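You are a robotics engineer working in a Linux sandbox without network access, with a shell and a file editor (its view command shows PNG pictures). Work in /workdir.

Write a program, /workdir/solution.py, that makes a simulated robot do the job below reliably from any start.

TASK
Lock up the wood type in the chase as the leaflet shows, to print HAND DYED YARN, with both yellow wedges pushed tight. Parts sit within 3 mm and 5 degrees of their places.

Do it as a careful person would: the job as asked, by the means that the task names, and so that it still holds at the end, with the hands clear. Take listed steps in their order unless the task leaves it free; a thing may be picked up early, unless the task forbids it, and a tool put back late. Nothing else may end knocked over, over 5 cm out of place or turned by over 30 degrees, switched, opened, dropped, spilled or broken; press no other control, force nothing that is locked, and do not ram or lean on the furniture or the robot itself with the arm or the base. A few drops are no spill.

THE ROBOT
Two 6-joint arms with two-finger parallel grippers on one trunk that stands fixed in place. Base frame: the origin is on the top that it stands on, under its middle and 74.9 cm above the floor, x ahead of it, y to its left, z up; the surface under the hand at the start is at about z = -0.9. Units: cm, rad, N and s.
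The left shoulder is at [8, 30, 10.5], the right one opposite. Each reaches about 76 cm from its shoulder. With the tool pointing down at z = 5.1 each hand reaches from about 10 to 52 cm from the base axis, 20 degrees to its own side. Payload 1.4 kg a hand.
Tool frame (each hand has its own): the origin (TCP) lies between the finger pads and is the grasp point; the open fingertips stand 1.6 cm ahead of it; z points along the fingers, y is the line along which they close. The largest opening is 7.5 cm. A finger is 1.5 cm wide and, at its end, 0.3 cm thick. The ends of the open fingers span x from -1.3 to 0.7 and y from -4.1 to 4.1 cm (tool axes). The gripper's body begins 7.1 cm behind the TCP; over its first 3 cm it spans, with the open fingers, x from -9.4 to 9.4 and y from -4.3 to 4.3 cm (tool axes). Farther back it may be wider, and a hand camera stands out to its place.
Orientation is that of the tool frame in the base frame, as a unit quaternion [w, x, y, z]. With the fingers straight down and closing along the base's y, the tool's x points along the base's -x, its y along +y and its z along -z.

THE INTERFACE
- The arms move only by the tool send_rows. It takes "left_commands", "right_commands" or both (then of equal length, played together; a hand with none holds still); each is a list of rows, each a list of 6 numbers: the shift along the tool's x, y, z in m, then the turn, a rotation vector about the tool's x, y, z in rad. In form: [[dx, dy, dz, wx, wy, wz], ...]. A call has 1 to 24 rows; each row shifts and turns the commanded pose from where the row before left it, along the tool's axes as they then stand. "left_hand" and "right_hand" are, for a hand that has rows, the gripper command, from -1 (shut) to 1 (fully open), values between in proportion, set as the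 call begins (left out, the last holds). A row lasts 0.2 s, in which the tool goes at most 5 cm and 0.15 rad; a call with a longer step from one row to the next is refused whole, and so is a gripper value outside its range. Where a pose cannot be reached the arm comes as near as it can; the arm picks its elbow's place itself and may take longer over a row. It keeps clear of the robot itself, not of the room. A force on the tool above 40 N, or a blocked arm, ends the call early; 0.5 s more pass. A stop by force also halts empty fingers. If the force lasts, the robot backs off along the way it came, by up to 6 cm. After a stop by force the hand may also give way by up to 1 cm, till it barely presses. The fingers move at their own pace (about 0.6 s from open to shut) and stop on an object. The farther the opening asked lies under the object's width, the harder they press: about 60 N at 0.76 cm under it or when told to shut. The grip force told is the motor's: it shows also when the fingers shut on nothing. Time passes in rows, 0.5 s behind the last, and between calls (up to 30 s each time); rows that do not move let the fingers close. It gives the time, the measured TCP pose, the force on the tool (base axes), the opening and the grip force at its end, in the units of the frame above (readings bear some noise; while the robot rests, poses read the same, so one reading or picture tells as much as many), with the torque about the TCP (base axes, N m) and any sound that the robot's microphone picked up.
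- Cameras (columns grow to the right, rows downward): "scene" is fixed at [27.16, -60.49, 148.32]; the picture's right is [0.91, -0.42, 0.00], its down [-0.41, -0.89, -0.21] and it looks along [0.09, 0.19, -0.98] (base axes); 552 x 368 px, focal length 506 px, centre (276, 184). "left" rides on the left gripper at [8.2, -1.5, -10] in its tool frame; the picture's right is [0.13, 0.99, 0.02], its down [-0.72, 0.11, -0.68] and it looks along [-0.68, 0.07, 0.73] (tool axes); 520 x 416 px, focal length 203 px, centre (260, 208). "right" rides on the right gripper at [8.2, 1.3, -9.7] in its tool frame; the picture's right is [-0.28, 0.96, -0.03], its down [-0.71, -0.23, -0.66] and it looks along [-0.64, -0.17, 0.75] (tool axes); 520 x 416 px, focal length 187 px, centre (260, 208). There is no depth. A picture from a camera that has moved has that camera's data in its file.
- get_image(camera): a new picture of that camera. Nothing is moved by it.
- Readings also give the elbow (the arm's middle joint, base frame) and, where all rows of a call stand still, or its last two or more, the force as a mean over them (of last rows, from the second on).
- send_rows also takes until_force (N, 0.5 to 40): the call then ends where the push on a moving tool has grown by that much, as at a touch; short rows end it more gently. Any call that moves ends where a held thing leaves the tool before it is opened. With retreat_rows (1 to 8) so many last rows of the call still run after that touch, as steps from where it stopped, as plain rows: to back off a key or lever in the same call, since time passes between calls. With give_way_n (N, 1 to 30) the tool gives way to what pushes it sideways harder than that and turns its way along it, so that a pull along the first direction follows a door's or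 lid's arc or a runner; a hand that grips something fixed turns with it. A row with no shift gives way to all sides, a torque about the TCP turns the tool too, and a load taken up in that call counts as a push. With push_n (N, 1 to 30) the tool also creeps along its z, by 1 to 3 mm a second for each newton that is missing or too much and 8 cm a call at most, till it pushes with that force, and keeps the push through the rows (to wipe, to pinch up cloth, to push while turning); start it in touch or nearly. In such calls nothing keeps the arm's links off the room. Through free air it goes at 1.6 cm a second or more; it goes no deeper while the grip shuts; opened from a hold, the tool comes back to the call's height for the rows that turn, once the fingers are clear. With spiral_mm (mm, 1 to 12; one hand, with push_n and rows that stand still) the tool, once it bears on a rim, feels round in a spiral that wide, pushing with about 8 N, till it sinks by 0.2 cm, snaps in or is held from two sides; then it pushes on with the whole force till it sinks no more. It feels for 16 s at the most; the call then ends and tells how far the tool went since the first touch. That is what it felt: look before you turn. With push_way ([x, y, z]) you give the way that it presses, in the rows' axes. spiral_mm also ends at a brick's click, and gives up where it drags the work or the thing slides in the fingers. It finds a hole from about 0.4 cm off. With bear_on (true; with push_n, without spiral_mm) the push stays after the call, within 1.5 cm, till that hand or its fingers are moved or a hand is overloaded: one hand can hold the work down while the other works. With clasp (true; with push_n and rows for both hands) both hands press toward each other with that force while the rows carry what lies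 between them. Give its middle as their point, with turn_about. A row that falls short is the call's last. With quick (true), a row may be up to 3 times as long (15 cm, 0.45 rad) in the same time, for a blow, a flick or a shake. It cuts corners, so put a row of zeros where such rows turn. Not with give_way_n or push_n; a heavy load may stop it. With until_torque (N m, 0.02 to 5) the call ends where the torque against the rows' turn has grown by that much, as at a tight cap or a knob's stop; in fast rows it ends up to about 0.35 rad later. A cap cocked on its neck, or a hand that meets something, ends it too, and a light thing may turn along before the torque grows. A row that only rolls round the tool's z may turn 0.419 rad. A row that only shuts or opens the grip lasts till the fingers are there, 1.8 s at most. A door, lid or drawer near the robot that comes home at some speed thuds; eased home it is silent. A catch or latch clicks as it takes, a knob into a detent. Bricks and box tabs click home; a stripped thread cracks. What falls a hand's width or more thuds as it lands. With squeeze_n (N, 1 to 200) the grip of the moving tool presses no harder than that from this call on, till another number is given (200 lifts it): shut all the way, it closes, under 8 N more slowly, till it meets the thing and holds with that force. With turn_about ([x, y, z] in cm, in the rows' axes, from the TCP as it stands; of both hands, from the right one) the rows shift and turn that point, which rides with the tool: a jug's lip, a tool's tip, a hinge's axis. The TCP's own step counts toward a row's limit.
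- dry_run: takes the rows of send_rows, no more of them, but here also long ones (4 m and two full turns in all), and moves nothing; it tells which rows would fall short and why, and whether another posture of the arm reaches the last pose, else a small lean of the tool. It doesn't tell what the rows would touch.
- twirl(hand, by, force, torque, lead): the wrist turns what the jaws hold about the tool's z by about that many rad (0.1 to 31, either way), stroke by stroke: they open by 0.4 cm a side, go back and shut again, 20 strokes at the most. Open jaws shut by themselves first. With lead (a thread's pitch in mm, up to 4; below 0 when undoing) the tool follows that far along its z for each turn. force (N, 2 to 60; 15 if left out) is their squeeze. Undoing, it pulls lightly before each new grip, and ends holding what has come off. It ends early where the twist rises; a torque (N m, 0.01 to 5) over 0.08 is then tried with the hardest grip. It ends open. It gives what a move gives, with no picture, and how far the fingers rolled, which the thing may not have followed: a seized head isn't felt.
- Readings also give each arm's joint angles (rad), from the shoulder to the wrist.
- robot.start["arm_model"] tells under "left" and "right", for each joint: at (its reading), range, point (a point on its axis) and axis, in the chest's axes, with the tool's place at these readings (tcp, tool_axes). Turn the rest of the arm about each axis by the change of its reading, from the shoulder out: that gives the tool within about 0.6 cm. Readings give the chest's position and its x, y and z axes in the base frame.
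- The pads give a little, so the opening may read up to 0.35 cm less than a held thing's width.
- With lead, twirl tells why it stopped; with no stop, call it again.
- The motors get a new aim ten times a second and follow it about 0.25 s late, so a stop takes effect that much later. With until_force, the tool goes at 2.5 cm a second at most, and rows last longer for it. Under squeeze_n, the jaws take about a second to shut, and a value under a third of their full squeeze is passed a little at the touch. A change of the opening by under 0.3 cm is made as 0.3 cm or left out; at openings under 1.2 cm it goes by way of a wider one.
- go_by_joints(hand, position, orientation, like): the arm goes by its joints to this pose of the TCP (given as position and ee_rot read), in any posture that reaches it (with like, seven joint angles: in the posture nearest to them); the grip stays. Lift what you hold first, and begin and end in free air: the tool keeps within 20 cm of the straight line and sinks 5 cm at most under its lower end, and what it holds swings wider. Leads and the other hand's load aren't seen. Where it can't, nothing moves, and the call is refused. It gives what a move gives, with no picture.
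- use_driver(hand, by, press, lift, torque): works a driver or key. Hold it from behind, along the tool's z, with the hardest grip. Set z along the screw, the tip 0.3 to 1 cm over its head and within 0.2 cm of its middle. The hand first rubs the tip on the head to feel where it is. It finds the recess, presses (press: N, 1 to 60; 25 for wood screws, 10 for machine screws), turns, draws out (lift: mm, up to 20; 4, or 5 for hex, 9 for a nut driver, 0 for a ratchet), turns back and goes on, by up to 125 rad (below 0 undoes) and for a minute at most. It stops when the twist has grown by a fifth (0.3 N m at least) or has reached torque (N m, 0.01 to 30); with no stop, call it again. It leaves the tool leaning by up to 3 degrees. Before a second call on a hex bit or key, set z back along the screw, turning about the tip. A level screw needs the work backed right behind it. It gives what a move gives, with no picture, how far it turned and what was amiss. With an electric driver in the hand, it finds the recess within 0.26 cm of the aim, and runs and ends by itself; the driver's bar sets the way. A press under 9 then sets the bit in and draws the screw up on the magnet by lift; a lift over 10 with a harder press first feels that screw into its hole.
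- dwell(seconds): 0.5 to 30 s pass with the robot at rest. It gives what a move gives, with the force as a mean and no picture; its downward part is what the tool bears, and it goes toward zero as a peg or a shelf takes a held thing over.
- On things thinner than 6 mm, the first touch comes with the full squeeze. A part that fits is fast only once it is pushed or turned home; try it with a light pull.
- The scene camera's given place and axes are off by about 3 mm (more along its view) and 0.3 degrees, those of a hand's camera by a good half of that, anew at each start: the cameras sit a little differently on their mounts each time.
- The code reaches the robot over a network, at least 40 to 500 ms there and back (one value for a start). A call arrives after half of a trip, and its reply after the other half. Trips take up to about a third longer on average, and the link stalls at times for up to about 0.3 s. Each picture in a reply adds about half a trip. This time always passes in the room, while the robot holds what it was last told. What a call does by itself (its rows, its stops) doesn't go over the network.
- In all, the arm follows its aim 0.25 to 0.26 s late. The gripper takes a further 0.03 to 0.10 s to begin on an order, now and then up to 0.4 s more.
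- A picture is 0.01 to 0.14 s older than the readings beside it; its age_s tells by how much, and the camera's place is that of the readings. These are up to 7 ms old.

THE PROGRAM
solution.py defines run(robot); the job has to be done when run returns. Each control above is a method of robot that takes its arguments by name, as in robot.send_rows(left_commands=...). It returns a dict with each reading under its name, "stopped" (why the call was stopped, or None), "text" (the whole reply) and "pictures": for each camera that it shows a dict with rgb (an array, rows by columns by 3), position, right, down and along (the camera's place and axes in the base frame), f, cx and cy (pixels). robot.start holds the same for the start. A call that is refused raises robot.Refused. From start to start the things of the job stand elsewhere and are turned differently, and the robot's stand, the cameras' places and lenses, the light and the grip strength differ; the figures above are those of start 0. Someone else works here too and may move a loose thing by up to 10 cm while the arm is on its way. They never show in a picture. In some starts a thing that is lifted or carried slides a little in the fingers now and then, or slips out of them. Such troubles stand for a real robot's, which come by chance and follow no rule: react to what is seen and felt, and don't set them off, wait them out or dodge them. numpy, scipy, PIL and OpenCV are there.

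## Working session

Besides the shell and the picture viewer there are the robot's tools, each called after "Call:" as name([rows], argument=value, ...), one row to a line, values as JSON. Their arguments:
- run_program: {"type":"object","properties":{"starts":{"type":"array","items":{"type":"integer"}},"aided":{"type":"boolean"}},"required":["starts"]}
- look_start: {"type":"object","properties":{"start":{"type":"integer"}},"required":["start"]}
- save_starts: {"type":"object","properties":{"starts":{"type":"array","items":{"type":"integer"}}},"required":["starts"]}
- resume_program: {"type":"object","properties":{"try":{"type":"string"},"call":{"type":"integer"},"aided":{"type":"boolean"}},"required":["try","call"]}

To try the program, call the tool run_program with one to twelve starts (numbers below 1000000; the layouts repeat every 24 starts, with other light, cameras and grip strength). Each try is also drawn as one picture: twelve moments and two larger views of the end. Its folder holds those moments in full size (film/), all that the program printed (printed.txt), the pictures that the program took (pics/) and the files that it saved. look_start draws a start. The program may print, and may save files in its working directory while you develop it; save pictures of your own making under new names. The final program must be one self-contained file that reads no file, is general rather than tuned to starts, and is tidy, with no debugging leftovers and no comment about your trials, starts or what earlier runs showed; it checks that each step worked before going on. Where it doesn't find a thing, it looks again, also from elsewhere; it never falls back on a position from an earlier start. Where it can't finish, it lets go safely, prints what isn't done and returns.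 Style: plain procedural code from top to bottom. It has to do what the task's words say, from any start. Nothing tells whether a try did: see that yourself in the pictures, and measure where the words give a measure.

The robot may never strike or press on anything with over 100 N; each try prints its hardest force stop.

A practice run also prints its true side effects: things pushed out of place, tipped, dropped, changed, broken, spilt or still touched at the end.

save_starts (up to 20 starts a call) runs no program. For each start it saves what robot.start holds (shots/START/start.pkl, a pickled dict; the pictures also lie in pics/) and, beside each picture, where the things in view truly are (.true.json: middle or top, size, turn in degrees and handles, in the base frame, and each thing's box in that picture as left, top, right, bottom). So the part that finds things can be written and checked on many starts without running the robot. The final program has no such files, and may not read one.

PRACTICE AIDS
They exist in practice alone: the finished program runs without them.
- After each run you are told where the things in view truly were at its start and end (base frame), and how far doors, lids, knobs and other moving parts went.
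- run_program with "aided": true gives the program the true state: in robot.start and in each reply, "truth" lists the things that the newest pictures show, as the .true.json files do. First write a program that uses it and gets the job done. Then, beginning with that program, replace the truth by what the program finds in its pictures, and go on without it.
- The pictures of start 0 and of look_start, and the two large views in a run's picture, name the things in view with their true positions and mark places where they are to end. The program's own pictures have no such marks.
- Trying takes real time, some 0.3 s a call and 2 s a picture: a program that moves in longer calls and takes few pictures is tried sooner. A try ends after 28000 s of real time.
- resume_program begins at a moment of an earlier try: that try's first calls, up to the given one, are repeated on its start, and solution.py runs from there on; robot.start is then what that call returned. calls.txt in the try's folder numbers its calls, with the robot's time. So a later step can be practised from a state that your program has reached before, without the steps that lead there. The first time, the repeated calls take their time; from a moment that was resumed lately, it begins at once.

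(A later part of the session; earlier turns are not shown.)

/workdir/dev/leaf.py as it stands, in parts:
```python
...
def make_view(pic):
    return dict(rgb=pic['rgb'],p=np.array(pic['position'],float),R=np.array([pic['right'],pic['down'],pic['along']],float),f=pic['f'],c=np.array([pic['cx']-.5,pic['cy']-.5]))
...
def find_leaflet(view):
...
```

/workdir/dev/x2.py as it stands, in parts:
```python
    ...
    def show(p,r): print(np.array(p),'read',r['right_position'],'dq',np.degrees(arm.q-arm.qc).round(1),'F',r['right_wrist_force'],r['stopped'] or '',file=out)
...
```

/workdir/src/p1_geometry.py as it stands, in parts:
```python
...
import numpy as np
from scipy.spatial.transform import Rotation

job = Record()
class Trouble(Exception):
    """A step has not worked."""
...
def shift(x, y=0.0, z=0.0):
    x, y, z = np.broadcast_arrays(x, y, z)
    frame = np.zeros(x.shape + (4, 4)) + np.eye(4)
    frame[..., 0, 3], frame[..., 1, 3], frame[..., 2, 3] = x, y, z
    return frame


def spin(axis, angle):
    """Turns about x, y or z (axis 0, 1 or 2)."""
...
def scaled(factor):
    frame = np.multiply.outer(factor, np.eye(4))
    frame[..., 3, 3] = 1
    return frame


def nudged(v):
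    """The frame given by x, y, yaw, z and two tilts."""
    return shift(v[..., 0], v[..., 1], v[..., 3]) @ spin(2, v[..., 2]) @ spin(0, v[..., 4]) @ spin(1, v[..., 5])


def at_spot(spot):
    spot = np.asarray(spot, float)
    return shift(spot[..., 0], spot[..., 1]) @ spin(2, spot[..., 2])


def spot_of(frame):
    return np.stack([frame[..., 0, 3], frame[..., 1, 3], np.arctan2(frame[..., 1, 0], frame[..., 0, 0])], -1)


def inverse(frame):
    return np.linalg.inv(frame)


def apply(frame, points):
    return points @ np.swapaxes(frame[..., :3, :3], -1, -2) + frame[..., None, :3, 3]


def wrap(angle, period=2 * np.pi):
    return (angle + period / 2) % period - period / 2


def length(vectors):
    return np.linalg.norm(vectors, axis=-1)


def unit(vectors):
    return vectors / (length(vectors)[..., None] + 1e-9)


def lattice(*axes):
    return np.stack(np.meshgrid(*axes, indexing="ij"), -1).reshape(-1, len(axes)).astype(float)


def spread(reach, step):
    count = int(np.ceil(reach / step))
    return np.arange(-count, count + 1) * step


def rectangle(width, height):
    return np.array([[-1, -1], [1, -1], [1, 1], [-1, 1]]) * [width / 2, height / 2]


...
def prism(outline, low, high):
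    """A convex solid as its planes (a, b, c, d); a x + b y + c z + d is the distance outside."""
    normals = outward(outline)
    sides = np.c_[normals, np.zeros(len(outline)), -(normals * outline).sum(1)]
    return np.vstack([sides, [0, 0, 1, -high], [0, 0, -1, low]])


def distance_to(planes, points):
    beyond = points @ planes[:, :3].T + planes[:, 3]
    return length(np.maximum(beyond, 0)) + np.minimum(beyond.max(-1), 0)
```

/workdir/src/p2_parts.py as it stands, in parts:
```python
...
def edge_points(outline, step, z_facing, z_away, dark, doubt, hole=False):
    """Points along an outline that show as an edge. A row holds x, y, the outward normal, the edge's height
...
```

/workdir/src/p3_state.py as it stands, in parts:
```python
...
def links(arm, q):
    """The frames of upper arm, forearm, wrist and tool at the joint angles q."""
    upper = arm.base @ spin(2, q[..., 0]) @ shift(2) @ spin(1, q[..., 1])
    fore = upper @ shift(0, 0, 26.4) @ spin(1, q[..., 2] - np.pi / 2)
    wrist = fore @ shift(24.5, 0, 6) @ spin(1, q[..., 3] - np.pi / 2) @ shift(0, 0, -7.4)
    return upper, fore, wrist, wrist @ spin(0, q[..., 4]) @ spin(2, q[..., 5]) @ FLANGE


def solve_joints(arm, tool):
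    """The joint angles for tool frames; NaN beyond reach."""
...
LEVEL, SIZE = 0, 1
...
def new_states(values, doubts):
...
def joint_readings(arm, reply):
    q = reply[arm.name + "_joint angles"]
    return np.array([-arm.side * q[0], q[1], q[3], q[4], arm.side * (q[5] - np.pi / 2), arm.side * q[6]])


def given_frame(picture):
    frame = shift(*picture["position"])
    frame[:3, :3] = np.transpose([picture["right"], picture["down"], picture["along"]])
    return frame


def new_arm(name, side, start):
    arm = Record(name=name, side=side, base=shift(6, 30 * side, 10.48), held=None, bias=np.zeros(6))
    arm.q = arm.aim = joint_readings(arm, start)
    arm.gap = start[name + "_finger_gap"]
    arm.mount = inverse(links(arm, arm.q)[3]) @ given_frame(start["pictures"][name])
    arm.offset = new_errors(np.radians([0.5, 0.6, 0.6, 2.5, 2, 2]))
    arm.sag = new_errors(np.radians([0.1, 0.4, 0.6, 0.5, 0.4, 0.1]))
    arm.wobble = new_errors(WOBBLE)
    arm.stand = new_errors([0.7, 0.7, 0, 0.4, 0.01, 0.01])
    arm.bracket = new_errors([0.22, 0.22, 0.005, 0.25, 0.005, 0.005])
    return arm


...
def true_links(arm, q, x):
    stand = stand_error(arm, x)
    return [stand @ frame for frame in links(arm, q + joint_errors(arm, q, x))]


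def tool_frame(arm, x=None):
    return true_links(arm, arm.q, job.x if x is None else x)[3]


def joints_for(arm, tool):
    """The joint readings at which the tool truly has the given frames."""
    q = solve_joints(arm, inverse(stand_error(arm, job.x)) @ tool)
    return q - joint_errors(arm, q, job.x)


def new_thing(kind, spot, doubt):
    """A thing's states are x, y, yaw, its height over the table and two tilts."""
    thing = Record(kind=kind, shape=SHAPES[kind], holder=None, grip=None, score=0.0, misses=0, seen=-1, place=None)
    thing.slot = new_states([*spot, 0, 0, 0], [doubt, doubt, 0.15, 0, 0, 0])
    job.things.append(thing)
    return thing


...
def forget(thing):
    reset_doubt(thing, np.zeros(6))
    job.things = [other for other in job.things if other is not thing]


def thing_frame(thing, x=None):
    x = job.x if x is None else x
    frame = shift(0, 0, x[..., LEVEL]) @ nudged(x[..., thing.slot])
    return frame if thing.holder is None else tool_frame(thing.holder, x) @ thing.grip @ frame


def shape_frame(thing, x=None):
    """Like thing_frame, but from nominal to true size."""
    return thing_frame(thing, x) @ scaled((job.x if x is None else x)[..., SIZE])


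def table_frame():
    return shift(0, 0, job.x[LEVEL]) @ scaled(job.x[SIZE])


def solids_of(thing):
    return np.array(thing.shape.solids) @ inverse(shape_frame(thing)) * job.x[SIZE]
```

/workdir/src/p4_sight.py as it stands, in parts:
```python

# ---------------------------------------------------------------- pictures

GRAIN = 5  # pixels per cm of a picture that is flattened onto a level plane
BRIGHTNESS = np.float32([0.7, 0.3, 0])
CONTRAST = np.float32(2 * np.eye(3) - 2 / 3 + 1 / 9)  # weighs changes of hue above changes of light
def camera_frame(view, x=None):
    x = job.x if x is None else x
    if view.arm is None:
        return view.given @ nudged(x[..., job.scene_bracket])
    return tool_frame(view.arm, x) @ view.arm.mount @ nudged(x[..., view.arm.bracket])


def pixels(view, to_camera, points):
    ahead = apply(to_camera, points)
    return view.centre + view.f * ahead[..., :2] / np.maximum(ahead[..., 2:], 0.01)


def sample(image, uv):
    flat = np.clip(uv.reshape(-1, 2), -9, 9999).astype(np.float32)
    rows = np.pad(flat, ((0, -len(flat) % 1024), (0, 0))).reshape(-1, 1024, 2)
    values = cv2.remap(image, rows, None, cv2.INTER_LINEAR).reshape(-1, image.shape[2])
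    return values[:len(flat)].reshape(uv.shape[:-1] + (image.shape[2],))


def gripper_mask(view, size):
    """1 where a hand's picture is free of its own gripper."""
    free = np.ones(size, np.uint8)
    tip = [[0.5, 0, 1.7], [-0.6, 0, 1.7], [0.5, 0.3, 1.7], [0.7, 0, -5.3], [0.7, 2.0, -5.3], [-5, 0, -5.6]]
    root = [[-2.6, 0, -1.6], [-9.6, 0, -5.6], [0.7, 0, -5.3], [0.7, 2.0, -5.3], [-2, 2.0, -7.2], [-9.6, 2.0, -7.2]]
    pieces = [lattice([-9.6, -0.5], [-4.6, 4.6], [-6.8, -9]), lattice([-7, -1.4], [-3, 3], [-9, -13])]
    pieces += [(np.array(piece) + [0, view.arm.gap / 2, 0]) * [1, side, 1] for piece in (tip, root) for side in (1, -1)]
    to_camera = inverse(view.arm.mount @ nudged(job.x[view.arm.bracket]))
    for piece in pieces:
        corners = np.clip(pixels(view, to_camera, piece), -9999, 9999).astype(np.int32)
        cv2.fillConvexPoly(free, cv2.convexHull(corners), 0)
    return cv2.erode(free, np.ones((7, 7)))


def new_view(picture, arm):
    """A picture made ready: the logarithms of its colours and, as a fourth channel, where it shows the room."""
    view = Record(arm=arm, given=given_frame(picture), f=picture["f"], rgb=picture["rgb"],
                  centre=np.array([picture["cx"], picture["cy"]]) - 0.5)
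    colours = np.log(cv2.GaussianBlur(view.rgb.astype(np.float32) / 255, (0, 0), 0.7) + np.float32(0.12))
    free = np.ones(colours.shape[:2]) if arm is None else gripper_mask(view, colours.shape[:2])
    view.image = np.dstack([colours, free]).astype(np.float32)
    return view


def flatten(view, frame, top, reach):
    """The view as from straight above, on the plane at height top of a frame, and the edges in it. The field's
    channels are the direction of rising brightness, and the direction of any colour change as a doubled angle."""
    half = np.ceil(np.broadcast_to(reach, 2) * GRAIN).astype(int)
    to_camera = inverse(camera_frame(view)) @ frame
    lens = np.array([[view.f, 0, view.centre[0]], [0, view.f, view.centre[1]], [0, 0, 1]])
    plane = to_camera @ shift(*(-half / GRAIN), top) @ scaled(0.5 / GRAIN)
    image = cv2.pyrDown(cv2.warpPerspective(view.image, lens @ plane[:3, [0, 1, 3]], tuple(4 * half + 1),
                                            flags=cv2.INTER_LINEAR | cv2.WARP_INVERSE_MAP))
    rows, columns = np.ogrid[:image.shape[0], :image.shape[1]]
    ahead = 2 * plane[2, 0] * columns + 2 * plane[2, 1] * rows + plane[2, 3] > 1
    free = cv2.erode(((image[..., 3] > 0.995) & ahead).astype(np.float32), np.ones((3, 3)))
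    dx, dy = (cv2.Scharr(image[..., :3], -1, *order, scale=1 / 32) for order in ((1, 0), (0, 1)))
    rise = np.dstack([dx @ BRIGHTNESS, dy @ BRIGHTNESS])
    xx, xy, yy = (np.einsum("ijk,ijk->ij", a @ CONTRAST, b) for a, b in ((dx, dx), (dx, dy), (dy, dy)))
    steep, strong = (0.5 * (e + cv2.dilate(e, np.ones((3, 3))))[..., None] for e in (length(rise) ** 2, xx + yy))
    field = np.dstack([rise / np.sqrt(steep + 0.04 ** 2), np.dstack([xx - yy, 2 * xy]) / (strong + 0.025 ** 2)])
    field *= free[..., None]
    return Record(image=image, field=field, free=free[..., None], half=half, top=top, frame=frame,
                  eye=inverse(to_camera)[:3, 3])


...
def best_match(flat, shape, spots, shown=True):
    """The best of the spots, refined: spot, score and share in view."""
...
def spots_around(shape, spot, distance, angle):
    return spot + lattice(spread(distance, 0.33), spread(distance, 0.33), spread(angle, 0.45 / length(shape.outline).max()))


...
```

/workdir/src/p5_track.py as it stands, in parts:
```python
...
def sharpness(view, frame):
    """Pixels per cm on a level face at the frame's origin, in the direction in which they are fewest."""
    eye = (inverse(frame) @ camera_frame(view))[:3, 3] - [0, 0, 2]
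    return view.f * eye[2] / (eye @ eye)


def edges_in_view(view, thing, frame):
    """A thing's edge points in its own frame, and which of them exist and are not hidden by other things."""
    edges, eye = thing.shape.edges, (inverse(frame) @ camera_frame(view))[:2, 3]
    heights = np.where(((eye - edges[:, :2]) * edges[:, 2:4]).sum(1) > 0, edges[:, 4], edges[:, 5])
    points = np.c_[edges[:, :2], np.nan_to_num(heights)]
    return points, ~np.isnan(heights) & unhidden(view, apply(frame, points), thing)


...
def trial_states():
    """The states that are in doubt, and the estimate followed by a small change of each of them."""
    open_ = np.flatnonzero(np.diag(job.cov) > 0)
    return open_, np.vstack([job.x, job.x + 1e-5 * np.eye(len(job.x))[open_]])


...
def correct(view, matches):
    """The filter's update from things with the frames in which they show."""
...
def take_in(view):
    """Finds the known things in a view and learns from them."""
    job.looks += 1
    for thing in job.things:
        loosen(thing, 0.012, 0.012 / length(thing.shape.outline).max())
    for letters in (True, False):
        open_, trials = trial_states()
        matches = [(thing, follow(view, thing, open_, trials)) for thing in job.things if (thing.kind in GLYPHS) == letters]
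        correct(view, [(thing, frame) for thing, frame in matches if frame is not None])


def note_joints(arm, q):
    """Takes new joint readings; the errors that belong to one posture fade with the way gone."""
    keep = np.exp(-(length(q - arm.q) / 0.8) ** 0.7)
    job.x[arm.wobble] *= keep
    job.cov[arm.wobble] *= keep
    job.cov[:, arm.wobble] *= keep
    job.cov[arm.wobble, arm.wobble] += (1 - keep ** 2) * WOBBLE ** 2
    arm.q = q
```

```bash
cd /workdir && python - <<'E'
s=open('src/p4_sight.py').read()
s=s.replace('''    x = job.x if x is None else x
    if view.arm is None:
        return view.given @ nudged(x[..., job.scene_bracket])
    return''','''    """Where a view was taken from: fixed once the filter has learnt from it."""
    x = job.x if x is None else x
    if view.frame is not None:
        return view.frame
    return''')
s=s.replace('''    view = Record(arm=arm, given=given_frame(picture), f=picture["f"], rgb=picture["rgb"],
                  centre=np.array([picture["cx"], picture["cy"]]) - 0.5)
''','''    view = Record(arm=arm, f=picture["f"], rgb=picture["rgb"], centre=np.array([picture["cx"], picture["cy"]]) - 0.5)
    view.frame, view.q, view.gap = (None, arm.q, arm.gap) if arm else (given_frame(picture), None, None)
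''').replace("view.arm.gap / 2","view.gap / 2")
s=s.replace("[[0.5, 0, 1.7], [-0.6, 0, 1.7], [0.5, 0.3, 1.7],","[[0.6, 0, 1.6], [-0.6, 0, 1.6], [0.6, 0.3, 1.6],")
a=s.index('    dx, dy = (cv2.Scharr'); b=s.index('    return Record(image=image')
s=s[:a]+"    field = edge_field(image) * free[..., None]\n"+s[b:]
s=s.replace('''def flatten(view, frame, top, reach):
    """The view as from straight above, on the plane at height top of a frame, and the edges in it. The field's
    channels are the direction of rising brightness, and the direction of any colour change as a doubled angle."""
''','''def edge_field(image):
    """Two vectors a pixel: the way of rising brightness, and the way of any change of colour as a doubled angle."""
    dx, dy = (cv2.Scharr(image[..., :3], -1, *order, scale=1 / 32) for order in ((1, 0), (0, 1)))
    rise = np.dstack([dx @ BRIGHTNESS, dy @ BRIGHTNESS])
    xx, xy, yy = (np.einsum("ijk,ijk->ij", cv2.transform(a, CONTRAST), b) for a, b in ((dx, dx), (dx, dy), (dy, dy)))
    steep, strong = (0.5 * (e + cv2.dilate(e, np.ones((3, 3))))[..., None] for e in (length(rise) ** 2, xx + yy))
    return np.dstack([rise / np.sqrt(steep + 0.04 ** 2), np.dstack([xx - yy, 2 * xy]) / (strong + 0.025 ** 2)])


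def flatten(view, frame, top, reach):
    """The view as from straight above, on the plane at height top of a frame, and the edges in it."""
''')
open('src/p4_sight.py','w').write(s)
s=open('src/p5_track.py').read()
s=s.replace('''if frame is not None])


def note''','''if frame is not None])
    view.frame = camera_frame(view)


def look(arm):
    view = new_view(job.robot.get_image(camera=arm.name)["pictures"][arm.name], arm)
    take_in(view)
    return view


def note''')
s+='''

FINGER_LINES = np.array([[[0.62, 0.24, 1.46], [0.6, 0.68, -0.9]], [[0.62, 0, 1.46], [0.6, 0, -0.9]],
                         [[-0.55, 0, 1.49], [-2.5, 0, -1]], [[0.62, 0, 1.46], [-0.55, 0, 1.49]],
                         [[0.62, 0, 1.46], [0.62, 0.24, 1.46]]])


def sight_fingers(arm, views):
    """Learns how a hand's camera sits on its bracket from where the fingertips show."""
    offsets = lattice(*[spread(0.5, 0.06)] * 3)
    scores = -0.25 * length(offsets) ** 2
    for view in views:
        lines = np.vstack([(FINGER_LINES + [0, view.gap / 2, 0]) * [1, side, 1] for side in (1, -1)])
        points = lines[:, :1] + (lines[:, 1:] - lines[:, :1]) * np.linspace(0.15, 0.85, 6)[:, None]
        uv = pixels(view, inverse(arm.mount), (points + offsets[:, None, None]).reshape(-1, 3)).reshape(-1, 10, 6, 2)
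        doubled = -(unit(uv[0, :, -1] - uv[0, :, 0]) @ [1, 1j]) ** 2
        field = sample(edge_field(view.image), uv).mean(2)
        agree = field[..., 2] * doubled.real + field[..., 3] * doubled.imag
        scores += agree @ np.tile([1, 0.3, 1, 0.6, 0.6], 2) / 7 / len(views)
    open_, trials = trial_states()
    tip = np.array([[0, 0, 1.0]])
    shows = (apply(arm.mount @ inverse(arm.mount @ nudged(trials[:, arm.bracket])), tip) - tip)[:, 0]
    slopes, cov = (shows[1:] - shows[0]).T / 1e-5, job.cov[np.ix_(open_, open_)]
    gain = cov @ slopes.T @ np.linalg.inv(slopes @ cov @ slopes.T + np.diag([0.06, 0.04, 0.08]) ** 2)
    job.x[open_] += gain @ (offsets[scores.argmax()] - shows[0])
    job.cov[np.ix_(open_, open_)] -= gain @ slopes @ cov
'''
open('src/p5_track.py','w').write(s)
E
cat > src/p6_motion.py <<'E'


# ---------------------------------------------------------------- room to move

LOWEST = np.array([-2.583, -1.536, 0.4, -1.536, -1.536, -2.059])
HIGHEST = np.array([2.583, 2.059, 3.054, 1.536, 1.536, 2.059])


def ball_chain(start, end, count):
    return np.linspace(start, end, count)


def finger_balls():
    """One finger, with its pad on y = 0, as balls (x, y, z, radius)."""
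    rows = []
    for z in (1.45, 1.0, 0.5, -0.1, -0.8, -1.7, -2.8, -4.0, -5.3):
        radius = np.interp(z, [-5.3, -0.9, 1.6], [1.0, 0.35, 0.14])
        back = np.interp(z, [-5.3, -4.3, -2.3, 1.6], [-9.0, -6.0, -3.6, -0.45])
        rows.append(ball_chain([back + radius, radius, z, radius], [0.7 - radius, radius, z, radius], 3 if z > 0.9 else 5))
    return np.vstack(rows)


FINGER_BALLS = finger_balls()
LINK_BALLS = [ball_chain([0, 0, 6, 4], [0, 0, 26.4, 5], 5),
              ball_chain([2, 0, 6, 4.5], [24.5, 0, 6, 4.5], 6),
              np.array([[0, 0, 0, 4], [4, 0, 0, 3.8], [7.3, 0, 0, 3.8], [5, 0, 4.5, 3.5]]),
              np.vstack([lattice([-7.4, -4.4, -1.4], [-2.8, 0, 2.8], [-9], [2.4]),
                         [[-4.4, 0, -13, 3.6], [2, 0, -12.5, 2], [5.2, 0, -12, 2]]])]


def slack(q):
    """How far the joints are from their ends; negative beyond them and beyond reach."""
    return np.nan_to_num(np.minimum(q - LOWEST, HIGHEST - q).min(-1), nan=-1.0)


def load_balls(thing):
    """A part as balls in its own frame."""
    corners, radius = thing.shape.outline, 0.5
    rim = np.vstack([np.linspace(a, b, int(length(b - a) / 1.5) + 2)[1:] for a, b in zip(corners, np.roll(corners, 1, 0))])
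    return np.c_[rim - unit(rim) * 0.3, np.full((len(rim), 2), radius)] * job.x[SIZE]


def arm_balls(arm, q, gap, load=None):
    """The middles (posture, ball, xyz) and radii of the balls that cover an arm."""
    frames = true_links(arm, q, job.x)
    groups = list(zip(frames, LINK_BALLS)) + [(frames[3] @ arm.mount, np.array([[0, 0, -1, 2.1]]))]
    groups += [(frames[3] @ shift(0, side * gap / 2), FINGER_BALLS * [1, side, 1, 1]) for side in (1, -1)]
    if load:
        groups.append((frames[3] @ inverse(tool_frame(arm)) @ thing_frame(load), load_balls(load)))
    return (np.concatenate([apply(frame, balls[:, :3]) for frame, balls in groups], -2),
            np.concatenate([balls[:, 3] for _, balls in groups]))


def room_around(points, radii, skip=()):
    """How far balls are from the table, the fixtures and the things, up to 3 cm."""
    radii = np.broadcast_to(radii, points.shape[:-1])
    bottom = points[..., 2] - radii
    room = np.minimum(bottom - job.x[LEVEL], 3)
    for planes in job.fixtures:
        near = bottom < 3 - planes[4, 3]
        room[near] = np.minimum(room[near], distance_to(planes, points[near]) - radii[near])
    low = bottom < job.x[LEVEL] + 7.5
    points, radii, least = points[low], radii[low], room[low]
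    for thing in job.things:
        if thing.holder is None and not any(thing is other for other in skip):
            reach = length(thing.shape.outline).max() * job.x[SIZE] + 3 + radii
            near = length(points[:, :2] - job.x[thing.slot[:2]]) < reach
            for planes in solids_of(thing) if near.any() else []:
                least[near] = np.minimum(least[near], distance_to(planes, points[near]) - radii[near])
    room[low] = least
    return room


def clearance(arm, q, gap, skip=(), load=None):
    """For each of several postures, how far the arm is from touching anything, the robot included."""
    points, radii = arm_balls(arm, q, gap, load)
    other = job.arms[arm is job.arms[0]]
    still = np.vstack([np.c_[arm_balls(other, other.q, other.gap)], ball_chain([0, 0, 2, 3.6], [0, 0, 62, 3.6], 19)]
                      + [ball_chain([6, y, 3, 4.5], [6, y, 11, 5], 4) for y in (30, -30)])
    still = still[still[:, 3] > 0.6]
    still = still[(cdist(still[:, :3], points[:, :30].reshape(-1, 3)) < 25).any(1)]
    robot = (cdist(points.reshape(-1, 3), still[:, :3]) - still[:, 3]).min(1).reshape(len(q), -1) - radii
    own = (length(points[:, 11:, None] - points[:, None, :5]) - radii[:5]).min(2) - radii[11:]
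    return np.min([room_around(points, radii, skip).min(1), robot.min(1), own.min(1)], 0)


# ---------------------------------------------------------------- moving

FRICTION_LAG = np.radians([0.3, 0.82, 0.57, 0.6, 0.5, 0.48])


def step_sizes(tools):
    """Between successive tool frames: the shifts and the turns along the tool's axes."""
    steps = inverse(tools[:-1]) @ tools[1:]
    return steps[:, :3, 3], Rotation.from_matrix(steps[:, :3, :3]).as_rotvec()


def take_readings(reply):
    for arm in job.arms:
        q = joint_readings(arm, reply)
        if abs(q - arm.q).max() > 1e-6:
            note_joints(arm, q)
        arm.gap = reply[arm.name + "_finger_gap"]


def send(arm, aims, gap=None, **options):
    """Sends joint aims as rows."""
    aims = np.vstack([arm.aim, np.clip(aims, LOWEST - [0, 0, 0.1, 0, 0, 0] + 0.005, HIGHEST - 0.005)])
    shifts, turns = step_sizes(links(arm, aims)[3])
    pieces = 1 + np.maximum(length(shifts) / 4.6, length(turns) / 0.14).astype(int)
    aims = np.vstack([arm.aim] + [np.linspace(a, b, n + 1)[1:] for a, b, n in zip(aims, aims[1:], pieces)])
    shifts, turns = step_sizes(links(arm, aims)[3])
    rows = np.c_[shifts / 100, turns]
    if gap is not None:
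        options[arm.name + "_hand"] = float(np.clip(gap / 3.75 - 1, -1, 1))
    for part in np.array_split(np.arange(len(rows)), (len(rows) + 23) // 24):
        reply = job.robot.send_rows(**{arm.name + "_commands": rows[part].tolist()}, **options)
        take_readings(reply)
        arm.aim = aims[part[-1] + 1]
        if reply["stopped"] or "out of reach" in reply["text"]:
            arm.aim, arm.adrift = arm.q, True
            raise Trouble(reply["stopped"] or "the arm fell short")


def drive(arm, path, pace=3.5, gap=None, touching=False):
    """Goes along a path of joint readings at pace cm a row. Each joint is led by its friction's lag."""
    path = np.vstack([arm.q, path])
    shifts, turns = step_sizes(links(arm, path)[3])
    way = np.r_[0, np.cumsum(np.maximum(length(shifts), length(turns) * 28) + 1e-9)]
    count = int(way[-1] / pace) + (4 if way[-1] > 1 else 2)
    speeds = np.minimum(np.minimum(np.arange(count) + 1, count - np.arange(count)), 4)
    q = np.transpose([np.interp(np.cumsum(speeds) / speeds.sum() * way[-1], way, joint) for joint in path.T])
    aims, heading, last = [], np.zeros(6), arm.q
    for row in q:
        moves = abs(row - last) > 0.001
        heading, last = np.where(moves, np.sign(row - last), heading), np.where(moves, row, last)
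        aims.append(row + arm.bias + FRICTION_LAG * heading)
    send(arm, aims + aims[-1:] * 3 + [q[-1] + arm.bias], gap)
    if not touching:
        arm.bias = np.clip(arm.bias + 0.5 * (q[-1] - arm.q) * abs(heading), -0.009, 0.009)


def set_gap(arm, gap, **options):
    if abs(gap - arm.gap) > 0.25:
        send(arm, [arm.aim] * 3, gap, **options)


def leg(arm, a, b):
    """Postures from a to b; where it can, the tool changes height evenly and only turns about the upright."""
    t = np.linspace(0, 1, int(length(b - a) / 0.04) + 3)[:, None]
    plain = a + t * (b - a)
    start, end = links(arm, np.array([a, b]) * [0, 1, 1, 1, 1, 1])[3]
    rest = Rotation.from_matrix((spin(2, a[5] - b[5]) @ end @ inverse(start))[:3, :3]).as_rotvec()
    tools = spin(2, (b[5] - a[5]) * t[:, 0])
    tools[:, :3, :3] = tools[:, :3, :3] @ Rotation.from_rotvec(t * rest).as_matrix() @ start[:3, :3]
    tools[:, :3, 3] = start[:3, 3] + t * (end - start)[:3, 3]
    level = solve_joints(arm, tools) + plain * [1, 0, 0, 0, 0, 0]
    smooth = abs(np.diff(np.vstack([a, level, b]), axis=0)).max() < 0.15
    return level if smooth and slack(level).min() >= min(0.02, slack(a), slack(b)) - 0.01 else plain


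def route(arm, goal, gap):
    """A clear path to the goal, straight or by way of other postures; None if there is none."""
    need = min(1.2, clearance(arm, np.array([arm.q, goal]), gap, load=arm.held).min() - 0.25)

    def clear(path):
        return clearance(arm, path[::4], gap, load=arm.held).min() > need < clearance(arm, path, gap, load=arm.held).min()

    direct = leg(arm, arm.q, goal)
    if clear(direct):
        return direct
    tools = links(arm, job.chance.choice(direct, 500))[3]
    tools[:, :3, 3] += job.chance.uniform([-18, -18, 0], [18, 18, 14], (500, 3)) * job.chance.random((500, 1))
    stops = np.vstack([solve_joints(arm, tools), job.chance.choice(job.postures, 500)])
    cost = length(stops - arm.q) + length(stops - goal) + (np.arange(1000) >= 500) * bool(arm.held)
    stops = stops[np.argsort(cost + job.chance.random(1000) * 0.3)]
    stops = stops[slack(stops) > 0.03]
    stops = stops[clearance(arm, stops, gap, load=arm.held) > 2.5]
    out, back = [], []
    for stop in stops[(np.linspace(0, 1, 60, endpoint=False) ** 2 * len(stops)).astype(int)] if len(stops) else []:
        first, last = leg(arm, arm.q, stop), leg(arm, stop, goal)
        leaves, arrives = clear(first), clear(last)
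        if leaves and arrives:
            return np.vstack([first, last])
        out, back = out + [first] * int(leaves), back + [last] * int(arrives)
    for _ in range(80 if out and back else 0):
        first, last = out[job.chance.integers(len(out))], back[job.chance.integers(len(back))]
        middle = leg(arm, first[-1], last[0])
        if clear(middle):
            return np.vstack([first, middle, last])
    return None


def travel(arm, goal, gap=None):
    """Takes an arm through free air to a posture, after putting the other arm out of the way."""
    other = job.arms[arm is job.arms[0]]
    if other.at_work:
        park(other)
    path = route(arm, goal, max(arm.gap, gap or 0))
    if path is None:
        raise Trouble("there is no clear way for the arm")
    arm.at_work = True
    arm.bias *= np.exp(-length(goal - arm.q))
    drive(arm, path, 2.5 if arm.held else 3.5, gap)


def park(arm):
    """Raises an arm, turned away from the other one as far as there is room."""
    postures = lattice(arm.side * np.array([0.7, 0.4, 0.1, -0.3]), [-0.4, -0.1], [1.2], [1.3], [0], [0])
    for goal in postures[clearance(arm, postures, arm.gap) > 2.5]:
        path = route(arm, goal, arm.gap)
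        if path is not None:
            drive(arm, path)
            break
    arm.at_work = False


def reachable(arm, tools):
    """Joint readings for tool frames; a tool that is out of reach is leant outward about its tip."""
    q = joints_for(arm, tools)
    tip = shift(*np.moveaxis(apply(tools, np.array([[0, 0, 1.0]]))[..., 0, :], -1, 0))
    tip = tip @ spin(2, np.arctan2(tip[..., 1, 3] - arm.base[1, 3], tip[..., 0, 3] - arm.base[0, 3]))
    for lean in np.arange(0.02, 0.4, 0.03):
        short = slack(q) < 0.02
        if not short.any():
            break
        q = np.where(short[..., None], joints_for(arm, tip @ spin(1, -lean) @ inverse(tip) @ tools), q)
    return q


def glide(arm, tools, pace=0.7, within=None):
    """Moves the tool straight through the given frames: either, in free air, until it is within so many cm of
    the last one, or once, to touch something. Returns what is left of the way."""
    stops = reachable(arm, np.reshape(tools, (-1, 4, 4)))
    if slack(stops).min() < 0:
        raise Trouble("a pose is out of reach")
    drive(arm, np.vstack([leg(arm, a, b) for a, b in zip([arm.q, *stops], stops)]), pace, touching=within is None)
    for tries_left in range(5, -1, -1):
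        aim, now = links(arm, np.array([stops[-1], arm.q]))[3]
        left = (aim - now)[:3, 3]
        if within is None or not tries_left or length(left * [1, 1, 0.6]) < within or length(left) > 1.5:
            return left
        drive(arm, stops[-1:], pace)
E
sed -i 's/^from scipy.spatial.transform import Rotation/from scipy.spatial.distance import cdist\nfrom scipy.spatial.transform import Rotation/' src/p1_geometry.py
sed -i 's/held=None, bias=np.zeros(6))/held=None, bias=np.zeros(6),\n                 adrift=False, at_work=False)/' src/p3_state.py
cat > src/p7_survey.py <<'E'


# ---------------------------------------------------------------- finding the leaflet and the chase

def leaflet_pairs(margin):
    """Pairs of points on and beside the leaflet, of which the first is the whiter."""
    panels = [(u, v) for u in (0.135, 0.375, 0.615, 0.855) for v in (0.43, 0.725)] + [(0.255, 0.16), (0.735, 0.16)] * 2
    pairs = [[(u + side, v), (u, v)] for u, v in panels for side in (0.105, -0.105)]
    du, dv = margin / LEAFLET_WIDTH, margin / LEAFLET_HEIGHT
    pairs += [[(t, dv), (t, -dv)] for t in np.linspace(0.05, 0.95, 10)]
    for t in np.linspace(0.05, 0.95, 5):
        pairs += [[(du, t), (-du, t)], [(1 - du, t), (1 + du, t)], [(0.5 + t / 2, 1 - dv), (0.5 + t / 2, 1 + dv)]]
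    u, v = np.reshape(pairs, (-1, 2)).T
    return apply(spin(0, -LEAFLET_LEAN), np.c_[(u - 0.5) * LEAFLET_WIDTH, 0 * u, v * LEAFLET_HEIGHT])


def chase_pairs(margin):
    """Pairs of points beside and on the chase, of which the first is the brighter."""
    pairs = []
    for edge in edge_points(rectangle(*OUTSIDE), 2.5, 0, 0, 0, 0):
        pairs += [[edge[:2] + margin * edge[2:4], edge[:2] - depth * edge[2:4]] for depth in (margin, 5)]
    pairs += [[(x, 10.2), (x + 7 * np.sign(x), 10.2)] for x in (-2.6, -2.2, -1.3, -0.5, 0.5, 1.3, 2.2, 2.6)]
    return np.c_[np.reshape(pairs, (-1, 2)), np.full(2 * len(pairs), 1.3)]


def pair_scores(views, channel, points, poses):
    """How clearly the pairs differ in one colour, for each pose (x, y, yaw, size)."""
    frames = shift(0, 0, job.x[LEVEL]) @ at_spot(poses) @ scaled(poses[:, 3])
    scores = 0
    for view in views:
        values = sample(view.soft, pixels(view, inverse(view.frame) @ frames, points))
        bright, dark = values[:, ::2], values[:, 1::2]
        seen = np.minimum(bright[..., 3], dark[..., 3]) > 0.99
        scores = scores + (seen * np.tanh((bright[..., channel] - dark[..., channel]) / 0.35)).mean(1)
    return scores


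def refine_pose(views, channel, pairs, starts, margin):
    """Climbs from each start to the pose at which the pairs differ most, and returns the best."""
    found = []
    for pose in starts:
        for step in (1, 1, 0.6, 0.6, 0.3, 0.3, 0.15, 0.1):
            poses = pose + lattice(*[[-1, 0, 1]] * 4) * [1, 1, 0.05, 0.04] * step
            poses[:, 3] = np.clip(poses[:, 3], 0.88, 1.14)
            scores = pair_scores(views, channel, pairs(max(margin, step)), poses)
            pose = poses[scores.argmax()]
        found.append((scores.max(), pose))
    return max(found, key=lambda entry: entry[0])[1]


def seek_pose(views, channel, pairs):
    best = []
    for yaw in np.radians(np.arange(0, 360, 7.5)):
        poses = lattice(np.arange(5, 90, 2), np.arange(-75, 75, 2), [yaw], [1])
        scores = pair_scores(views, channel, pairs(1.3), poses)
        best.append((scores.max(), poses[scores.argmax()]))
    best.sort(key=lambda entry: -entry[0])
    return refine_pose(views, channel, pairs, [pose for _, pose in best[:10]], 0.5)


def set_fixtures():
    """The solids that stay where they are: the leaflet with its prop, and the robot's feet."""
    width, height = (LEAFLET_WIDTH + 1.5) * job.leaflet[3], (LEAFLET_HEIGHT + 1) * job.leaflet[3]
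    depth = height * np.sin(LEAFLET_LEAN) + 1
    board = prism(rectangle(width, depth) + [0, depth / 2], -1, height * np.cos(LEAFLET_LEAN))
    board[0] = [0, -np.cos(LEAFLET_LEAN), np.sin(LEAFLET_LEAN), -0.6]
    feet = [prism(rectangle(7.4, 20.4) + [6, y], -1, 2.1) for y in (30, -30)] + [prism(rectangle(11, 11), -1, 1.5)]
    job.fixtures = np.array([board @ inverse(shift(0, 0, job.x[LEVEL]) @ at_spot(job.leaflet))] + feet)


# ---------------------------------------------------------------- finding the parts

def mosaic(views, top):
    """The edges of several views on one level plane, and the frame of its first pixel."""
    nadirs = np.round(apply(inverse(table_frame()), np.array([view.frame[:3, 3] for view in views]))[:, :2]).astype(int)
    corner, side = nadirs.min(0) - 28, 56 * GRAIN + 1
    total = np.zeros((*(np.ptp(nadirs, axis=0)[::-1] * GRAIN + side), 5), np.float32)
    aside = np.linspace(-28, 28, side) ** 2
    for view, nadir in zip(views, nadirs):
        flat = flatten(view, table_frame() @ shift(*nadir), top, 28)
        height = flat.eye[2] - top
        weight = np.clip((view.f * height / (height ** 2 + aside + aside[:, None]) - 3) / 4, 0, 1)
        column, row = (nadir - nadirs.min(0)) * GRAIN
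        total[row:row + side, column:column + side] += np.dstack([flat.field, flat.free]) * weight[..., None]
    return total[..., :4] / (total[..., 4:] + 0.03), table_frame() @ shift(*corner)


def proposals(field, shape, count):
    """The spots in a mosaic at which the top face of a shape fits best."""
    edges = shape.edges[shape.edges[:, 5] > 0]
    dark, radius = edges[0, 6] > 0, length(shape.outline).max()
    half = int(radius * GRAIN) + 1
    field = cv2.GaussianBlur(field[..., :2] if dark else field[..., 2:], (0, 0), 0.8)
    best, best_yaw = np.zeros((2, field.shape[0] - 2 * half, field.shape[1] - 2 * half), np.float32)
    for yaw in np.linspace(0, shape.period, int(shape.period * radius / 0.65), endpoint=False):
        points, normals = (edges[:, [0, 2]] + 1j * edges[:, [1, 3]]).T * np.exp(1j * yaw)
        normals = normals if dark else normals ** 2
        kernel = np.zeros((2 * half + 1, 2 * half + 1, 2), np.float32)
        np.add.at(kernel, tuple(np.round(np.array([points.imag, points.real]) * GRAIN + half).astype(int)),
                  np.c_[normals.real, normals.imag] / len(edges))
        scores = cv2.matchTemplate(field, kernel, cv2.TM_CCORR)
        best_yaw[scores > best] = yaw
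        best = np.maximum(best, scores)
    rows, columns = np.nonzero((best == cv2.dilate(best, np.ones((15, 15)))) & (best > (0.3 if dark else 0.12)))
    spots = np.c_[(columns + half) / GRAIN, (rows + half) / GRAIN, best_yaw[rows, columns]]
    return spots[np.argsort(-best[rows, columns])[:count]]


def evidence(views, kind, frame):
    """How well the views show such a part near a frame: score, spot and the weight of the views."""
    ghost = Record(shape=SHAPES[kind])
    results = []
    for view in views:
        grain = sharpness(view, frame)
        corners = np.c_[ghost.shape.outline, np.ones(4)]
        if grain > 3.2 and sample(view.image, pixels(view, inverse(view.frame) @ frame, corners))[:, 3].sum() > 1.5:
            flat = flatten(view, frame, ghost.shape.top, abs(ghost.shape.outline).max(0) + 4)
            spot, score, share = best_match(flat, ghost.shape, spots_around(ghost.shape, 0, 0.3, 0.01),
                                            edges_in_view(view, ghost, frame)[1])
            results.append([max(share - 0.5, 0) * 2 * min((grain - 2.5) / 4, 1.3), score, *spot])
    results = np.reshape(results, (-1, 5))
    weight, sums = results[:, 0].sum(), results[:, 0] @ results[:, 1:]
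    return Record(kind=kind, score=sums[0] / (weight + 0.08), weight=weight,
                  spot=spot_of(frame @ at_spot(sums[1:] / (weight + 1e-9))))


def footprint(kind, spot):
    return apply(at_spot(spot), np.c_[SHAPES[kind].outline * job.x[SIZE], np.zeros(4)])[:, :2].astype(np.float32)


def overlap(find, kind, spot):
    first, second = footprint(find.kind, find.spot), footprint(kind, spot)
    return cv2.intersectConvexConvex(first, second)[0] > 0.2 * min(cv2.contourArea(first), cv2.contourArea(second))


def discover(views, kinds, known):
    """The parts of these kinds that the views show beside the known things, best first."""
    field, frame = mosaic(views, np.mean([SHAPES[kind].top for kind in kinds]))
    taken = [(thing.kind, job.x[thing.slot[:3]]) for thing in known]
    finds = []
    for kind in kinds:
        for spot in proposals(field, SHAPES[kind], 25):
            if not any(overlap(Record(kind=kind, spot=spot_of(frame @ at_spot(spot))), *other) for other in taken):
                finds += [evidence(views, kind, frame @ at_spot(spot + [0, 0, turn]))
                          for turn in ((0, np.pi) if kind == "wedge" else (0,))]
    kept = []
    for find in sorted(finds, key=lambda find: -find.score):
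        if find.score > 0.2 and not any(overlap(find, other.kind, other.spot) for other in kept):
            kept.append(find)
    return kept


def discover_letters(view):
    """Adds the letters that a view shows for the first time, or more clearly as another letter."""
    sure = [thing for thing in job.things if thing.kind in GLYPHS and thing.seen == job.looks and thing.score > 0.72]
    matches = []
    for find in discover([view], list(GLYPHS), sure):
        rivals = [thing for thing in job.things if overlap(find, thing.kind, job.x[thing.slot[:3]])]
        if find.score > 0.56 and all(find.score > thing.score + 0.02 for thing in rivals):
            for thing in rivals:
                forget(thing)
            thing = new_thing(find.kind, find.spot, 4)
            thing.score = find.score
            matches.append((thing, shape_frame(thing)))
    view.frame = None
    correct(view, matches)
    view.frame = camera_frame(view)


# ---------------------------------------------------------------- looking about

def random_postures():
    """Postures with the hand a little above the parts, to look from or to go by."""
    q = job.chance.uniform([-2.5, -0.6, 0.55, -1.3, -0.7, -1.95], [2.5, 1.5, 2.7, 0.45, 0.7, 1.95], (40000, 6))
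    q[:, 3] += np.pi - q[:, 1] - q[:, 2]
    height = links(job.arms[0], q)[3][:, 2, 3]
    return q[(slack(q) > 0.05) & (height > 9) & (height < 28)]


def view_quality(arm, postures, points):
    """From 0 to about 1.5: how well the arm's camera would show each point from each posture."""
    cameras = true_links(arm, postures, job.x)[3] @ arm.mount
    free = sample(arm.window, pixels(arm.lens, inverse(cameras), points))[..., 0]
    rays = cameras[:, None, :3, 3] - points
    grain = arm.lens.f * rays[..., 2] / (rays ** 2).sum(-1)
    return free * np.interp(grain, [3.5, 7, 12], [0, 1, 1.5])


def look_from_best(choices):
    """Goes to the best posture that has a clear way and looks. choices holds (arm, postures, their worth)."""
    ranked = []
    for arm, postures, worth in choices:
        worth = worth * (1 if arm.at_work else 0.6) / (1 + 0.08 * length(postures - arm.q))
        best = np.argsort(-worth)[:60]
        points, radii = arm_balls(arm, postures[best], 7.5)
        safe = (clearance(arm, postures[best], 7.5) > 2.5) & ((points[..., 2] - radii).min(1) > job.x[LEVEL] + 6.5)
        ranked += [(worth[i], arm, postures[i]) for i in best[safe] if worth[i] > 0]
    for _, arm, posture in sorted(ranked, key=lambda entry: -entry[0])[:6]:
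        try:
            travel(arm, posture)
            return look(arm)
        except Trouble:
            recover(arm)
    raise Trouble("there is no posture to look from")


def sweep(middle, radius):
    """Yields view after view of the table round a middle, each of what is least seen so far, and how much of the
    ground is still unseen."""
    ground = lattice(spread(radius, radius / 11), spread(radius, radius / 11), [0])
    ground = ground[length(ground) <= radius] + [*middle, job.x[LEVEL] + 2]
    behind = (apply(inverse(at_spot(job.leaflet)), ground)[:, 1] > 0) & (distance_to(job.fixtures[0], ground) < 3)
    ground = ground[~behind & (cdist(ground[:, :2], [arm.base[:2, 3] for arm in job.arms]).min(1) < 78)]
    unseen = 1 / (1 + (length(ground[:, :2] - middle) / (0.7 * radius)) ** 4)
    unseen /= unseen.sum()
    options = []
    for arm in job.arms:
        near = length(links(arm, job.postures)[3][:, :2, 3] - middle) < 42
        postures = job.postures[near][:3000]
        options.append((arm, postures, view_quality(arm, postures, ground).clip(0, 1)))
    while True:
        view = look_from_best([(arm, postures, quality @ unseen) for arm, postures, quality in options])
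        unseen = unseen * (1 - 0.8 * view_quality(view.arm, view.q[None], ground)[0].clip(0, 1))
        yield view, unseen.sum()


def recover(arm):
    pass


def soften(view):
    view.soft = cv2.GaussianBlur(view.image, (0, 0), 1.3)
    return view


def begin(robot):
    job.robot, job.chance, job.looks = robot, np.random.default_rng(0), 0
    job.x, job.cov, job.things = np.zeros(0), np.zeros((0, 0)), []
    new_states([-0.45, 1], [0.5, 0.05])
    job.arms = [new_arm("left", 1, robot.start), new_arm("right", -1, robot.start)]
    job.postures = random_postures()
    for arm in job.arms:
        arm.lens = soften(new_view(robot.start["pictures"][arm.name], arm))
        arm.lens.frame = camera_frame(arm.lens)
        arm.window = cv2.erode(arm.lens.image[..., 3], np.ones((31, 31)), borderValue=0)[..., None]


def survey():
    scenes = [soften(new_view(job.robot.start["pictures"]["scene"], None))]
    job.leaflet = seek_pose(scenes, 2, leaflet_pairs)
    set_fixtures()
    for arm in job.arms:
        park(arm)
    scenes.append(soften(new_view(job.robot.get_image(camera="scene")["pictures"]["scene"], None)))
    job.leaflet = refine_pose(scenes, 2, leaflet_pairs, [job.leaflet], 0.5)
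    set_fixtures()
    chase = job.chase_pose = seek_pose(scenes[1:], 0, chase_pairs)
    job.x[SIZE], job.cov[SIZE, SIZE] = chase[3], 0.02 ** 2
    views = job.views = []
    for view, unseen in sweep(chase[:2], 50):
        views.append(view)
        discover_letters(view)
        note(view.arm.name, round(unseen, 2), "".join(sorted(t.kind for t in job.things)))
        if len(views) >= 22:
            break
E
cat > dev/t6.py <<'E'
exec(open('dev/h.py').read())
from leaf import find_leaflet,make_view
for s in range(int(sys.argv[1]),int(sys.argv[2])):
    st=pickle.load(open(f'shots/{s}/start.pkl','rb')); begin(Record(start=st)); t=time.time()
    v=[soften(new_view(st['pictures']['scene'],None))]
    p=seek_pose(v,2,leaflet_pairs); c=seek_pose(v,0,chase_pairs)
    tr=[t for cam in('scene','left','right') for t in json.load(open(f'shots/{s}/pics/000_{cam}.true.json'))['things'] if 'chase' in t['name']][0]
    o=find_leaflet(make_view(st['pictures']['scene']))[0][1]
    d=np.r_[c[:2]-tr['centre'][:2],wrap(np.degrees(c[2])-tr['yaw'],360),100*(c[3]-sum(tr['size'][:2])/42.38)]
    print(s,'%.2f'%pair_scores(v,2,leaflet_pairs(.5),p[None])[0],'' if length(p[:2]-o[:2])<2 else (p,o),d.round(1).tolist(),end=' | ')
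E
(python dev/t6.py 0 30 > /tmp/o1 2>&1 & time python dev/t6.py 30 60 > /tmp/o2 2>&1; wait; cat /tmp/o1 /tmp/o2)
```

```text
0 0.79  [1.2, -1.3, 90.6, 7.8] | 1 0.72  [-0.1, -0.9, 89.5, -0.5] | 2 0.82  [-0.2, 0.1, 0.9, 0.6] | 3 0.77  [-0.4, 0.4, -0.2, 2.7] | 4 0.85  [-0.4, -0.1, -0.6, 1.8] | 5 0.80  [-1.5, 4.9, 122.1, -5.0] | 6 0.86  [-4.8, 61.9, -170.7, 9.8] | 7 0.88  [-11.6, 64.4, -146.9, 12.1] | 8 0.74  [-0.3, 0.5, 0.2, 1.8] | 9 0.63  [-0.5, 0.0, -0.3, 0.4] | 10 0.78  [-1.7, 1.6, -176.7, -14.2] | 11 0.86  [0.5, 0.6, -0.1, 2.6] | 12 0.89  [0.9, -0.1, 0.6, 2.4] | 13 0.87  [0.2, 0.6, 0.5, 2.6] | 14 0.60  [0.4, 0.2, -0.4, 1.8] | 15 0.76  [1.9, -0.1, -178.4, 7.1] | 16 0.80  [-0.1, -0.9, 0.6, 1.3] | 17 0.81  [0.2, -0.1, -0.0, 1.3] | 18 0.92  [-0.6, 0.2, 0.0, 2.7] | 19 0.90  [-0.2, -0.4, -1.0, 2.4] | 20 0.89  [0.1, -0.4, -0.1, 1.7] | 21 0.76  [0.4, 1.0, 0.2, 1.5] | 22 0.73  [0.2, -0.5, -0.1, 2.2] | 23 0.88  [0.1, 0.4, 0.1, 1.7] | 24 0.94  [-16.6, 70.2, 22.8, -4.8] | 25 0.87  [-0.1, 0.9, 0.2, 0.3] | 26 0.63  [-0.6, -0.4, 1.0, 3.0] | 27 0.81  [-0.8, 0.4, 0.5, 1.7] | 28 0.91  [0.3, -1.2, -0.3, 1.8] | 29 0.79  [-1.1, 7.4, -36.5, -8.0] | 30 0.86  [0.3, -1.0, 2.1, -1.4] | 31 0.79  [3.0, 7.5, -54.9, -6.1] | 32 0.76  [-0.1, -0.6, -0.1, 0.0] | 33 0.73  [0.2, -0.2, -0.4, 0.8] | 34 0.82  [2.9, 10.2, 123.6, -5.0] | 35 0.56 (array([ 56.  , -12.6 ,   4.94,   1.08]), array([ 52.75, -10.24,   4.73])) [-0.5, 0.9, 0.1, 1.0] | 36 0.89  [-0.1, 0.4, -0.2, 3.6] | 37 0.83  [0.1, 0.6, 0.1, 3.0] | 38 0.65  [0.4, 0.1, -0.2, 1.0] | 39 0.80  [-0.0, 0.2, 0.5, 2.7] | 40 0.69  [-0.1, -1.0, 0.6, 2.1] | 41 0.89  [0.4, -0.4, -0.1, 1.3] | 42 0.88  [-0.2, 0.2, 0.1, 2.9] | 43 0.87  [-0.9, 0.4, -0.4, 1.6] | 44 0.93  [0.0, -0.7, -0.4, 1.7] | 45 0.83  [0.4, 0.5, -0.1, 3.1] | 46 0.84  [-0.1, 0.5, -0.0, 1.8] | 47 0.93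  [0.2, -0.0, 0.1, 1.1] | 48 0.93  [-0.8, -0.1, 1.4, 3.2] | 49 0.94  [0.4, 0.2, -0.7, 0.1] | 50 0.84  [-0.4, -1.0, 1.4, 1.8] | 51 0.80  [-0.4, -0.3, 0.6, 2.5] | 52 0.88  [0.9, -0.8, 0.2, 3.4] | 53 0.89  [0.0, 8.8, 139.6, -4.0] | 54 0.91  [3.0, -0.9, 98.5, 18.4] | 55 0.85  [-18.8, 24.9, -29.0, -5.1] | 56 0.85  [0.7, -0.5, 0.2, 1.0] | 57 0.64  [0.4, -0.3, -0.3, 1.4] | 58 0.87  [0.4, -0.3, 178.9, 4.4] | 59 0.86  [0.8, -0.6, 0.2, 2.0] | 
real	1m14.651s
user	1m10.340s
sys	0m3.735s
```

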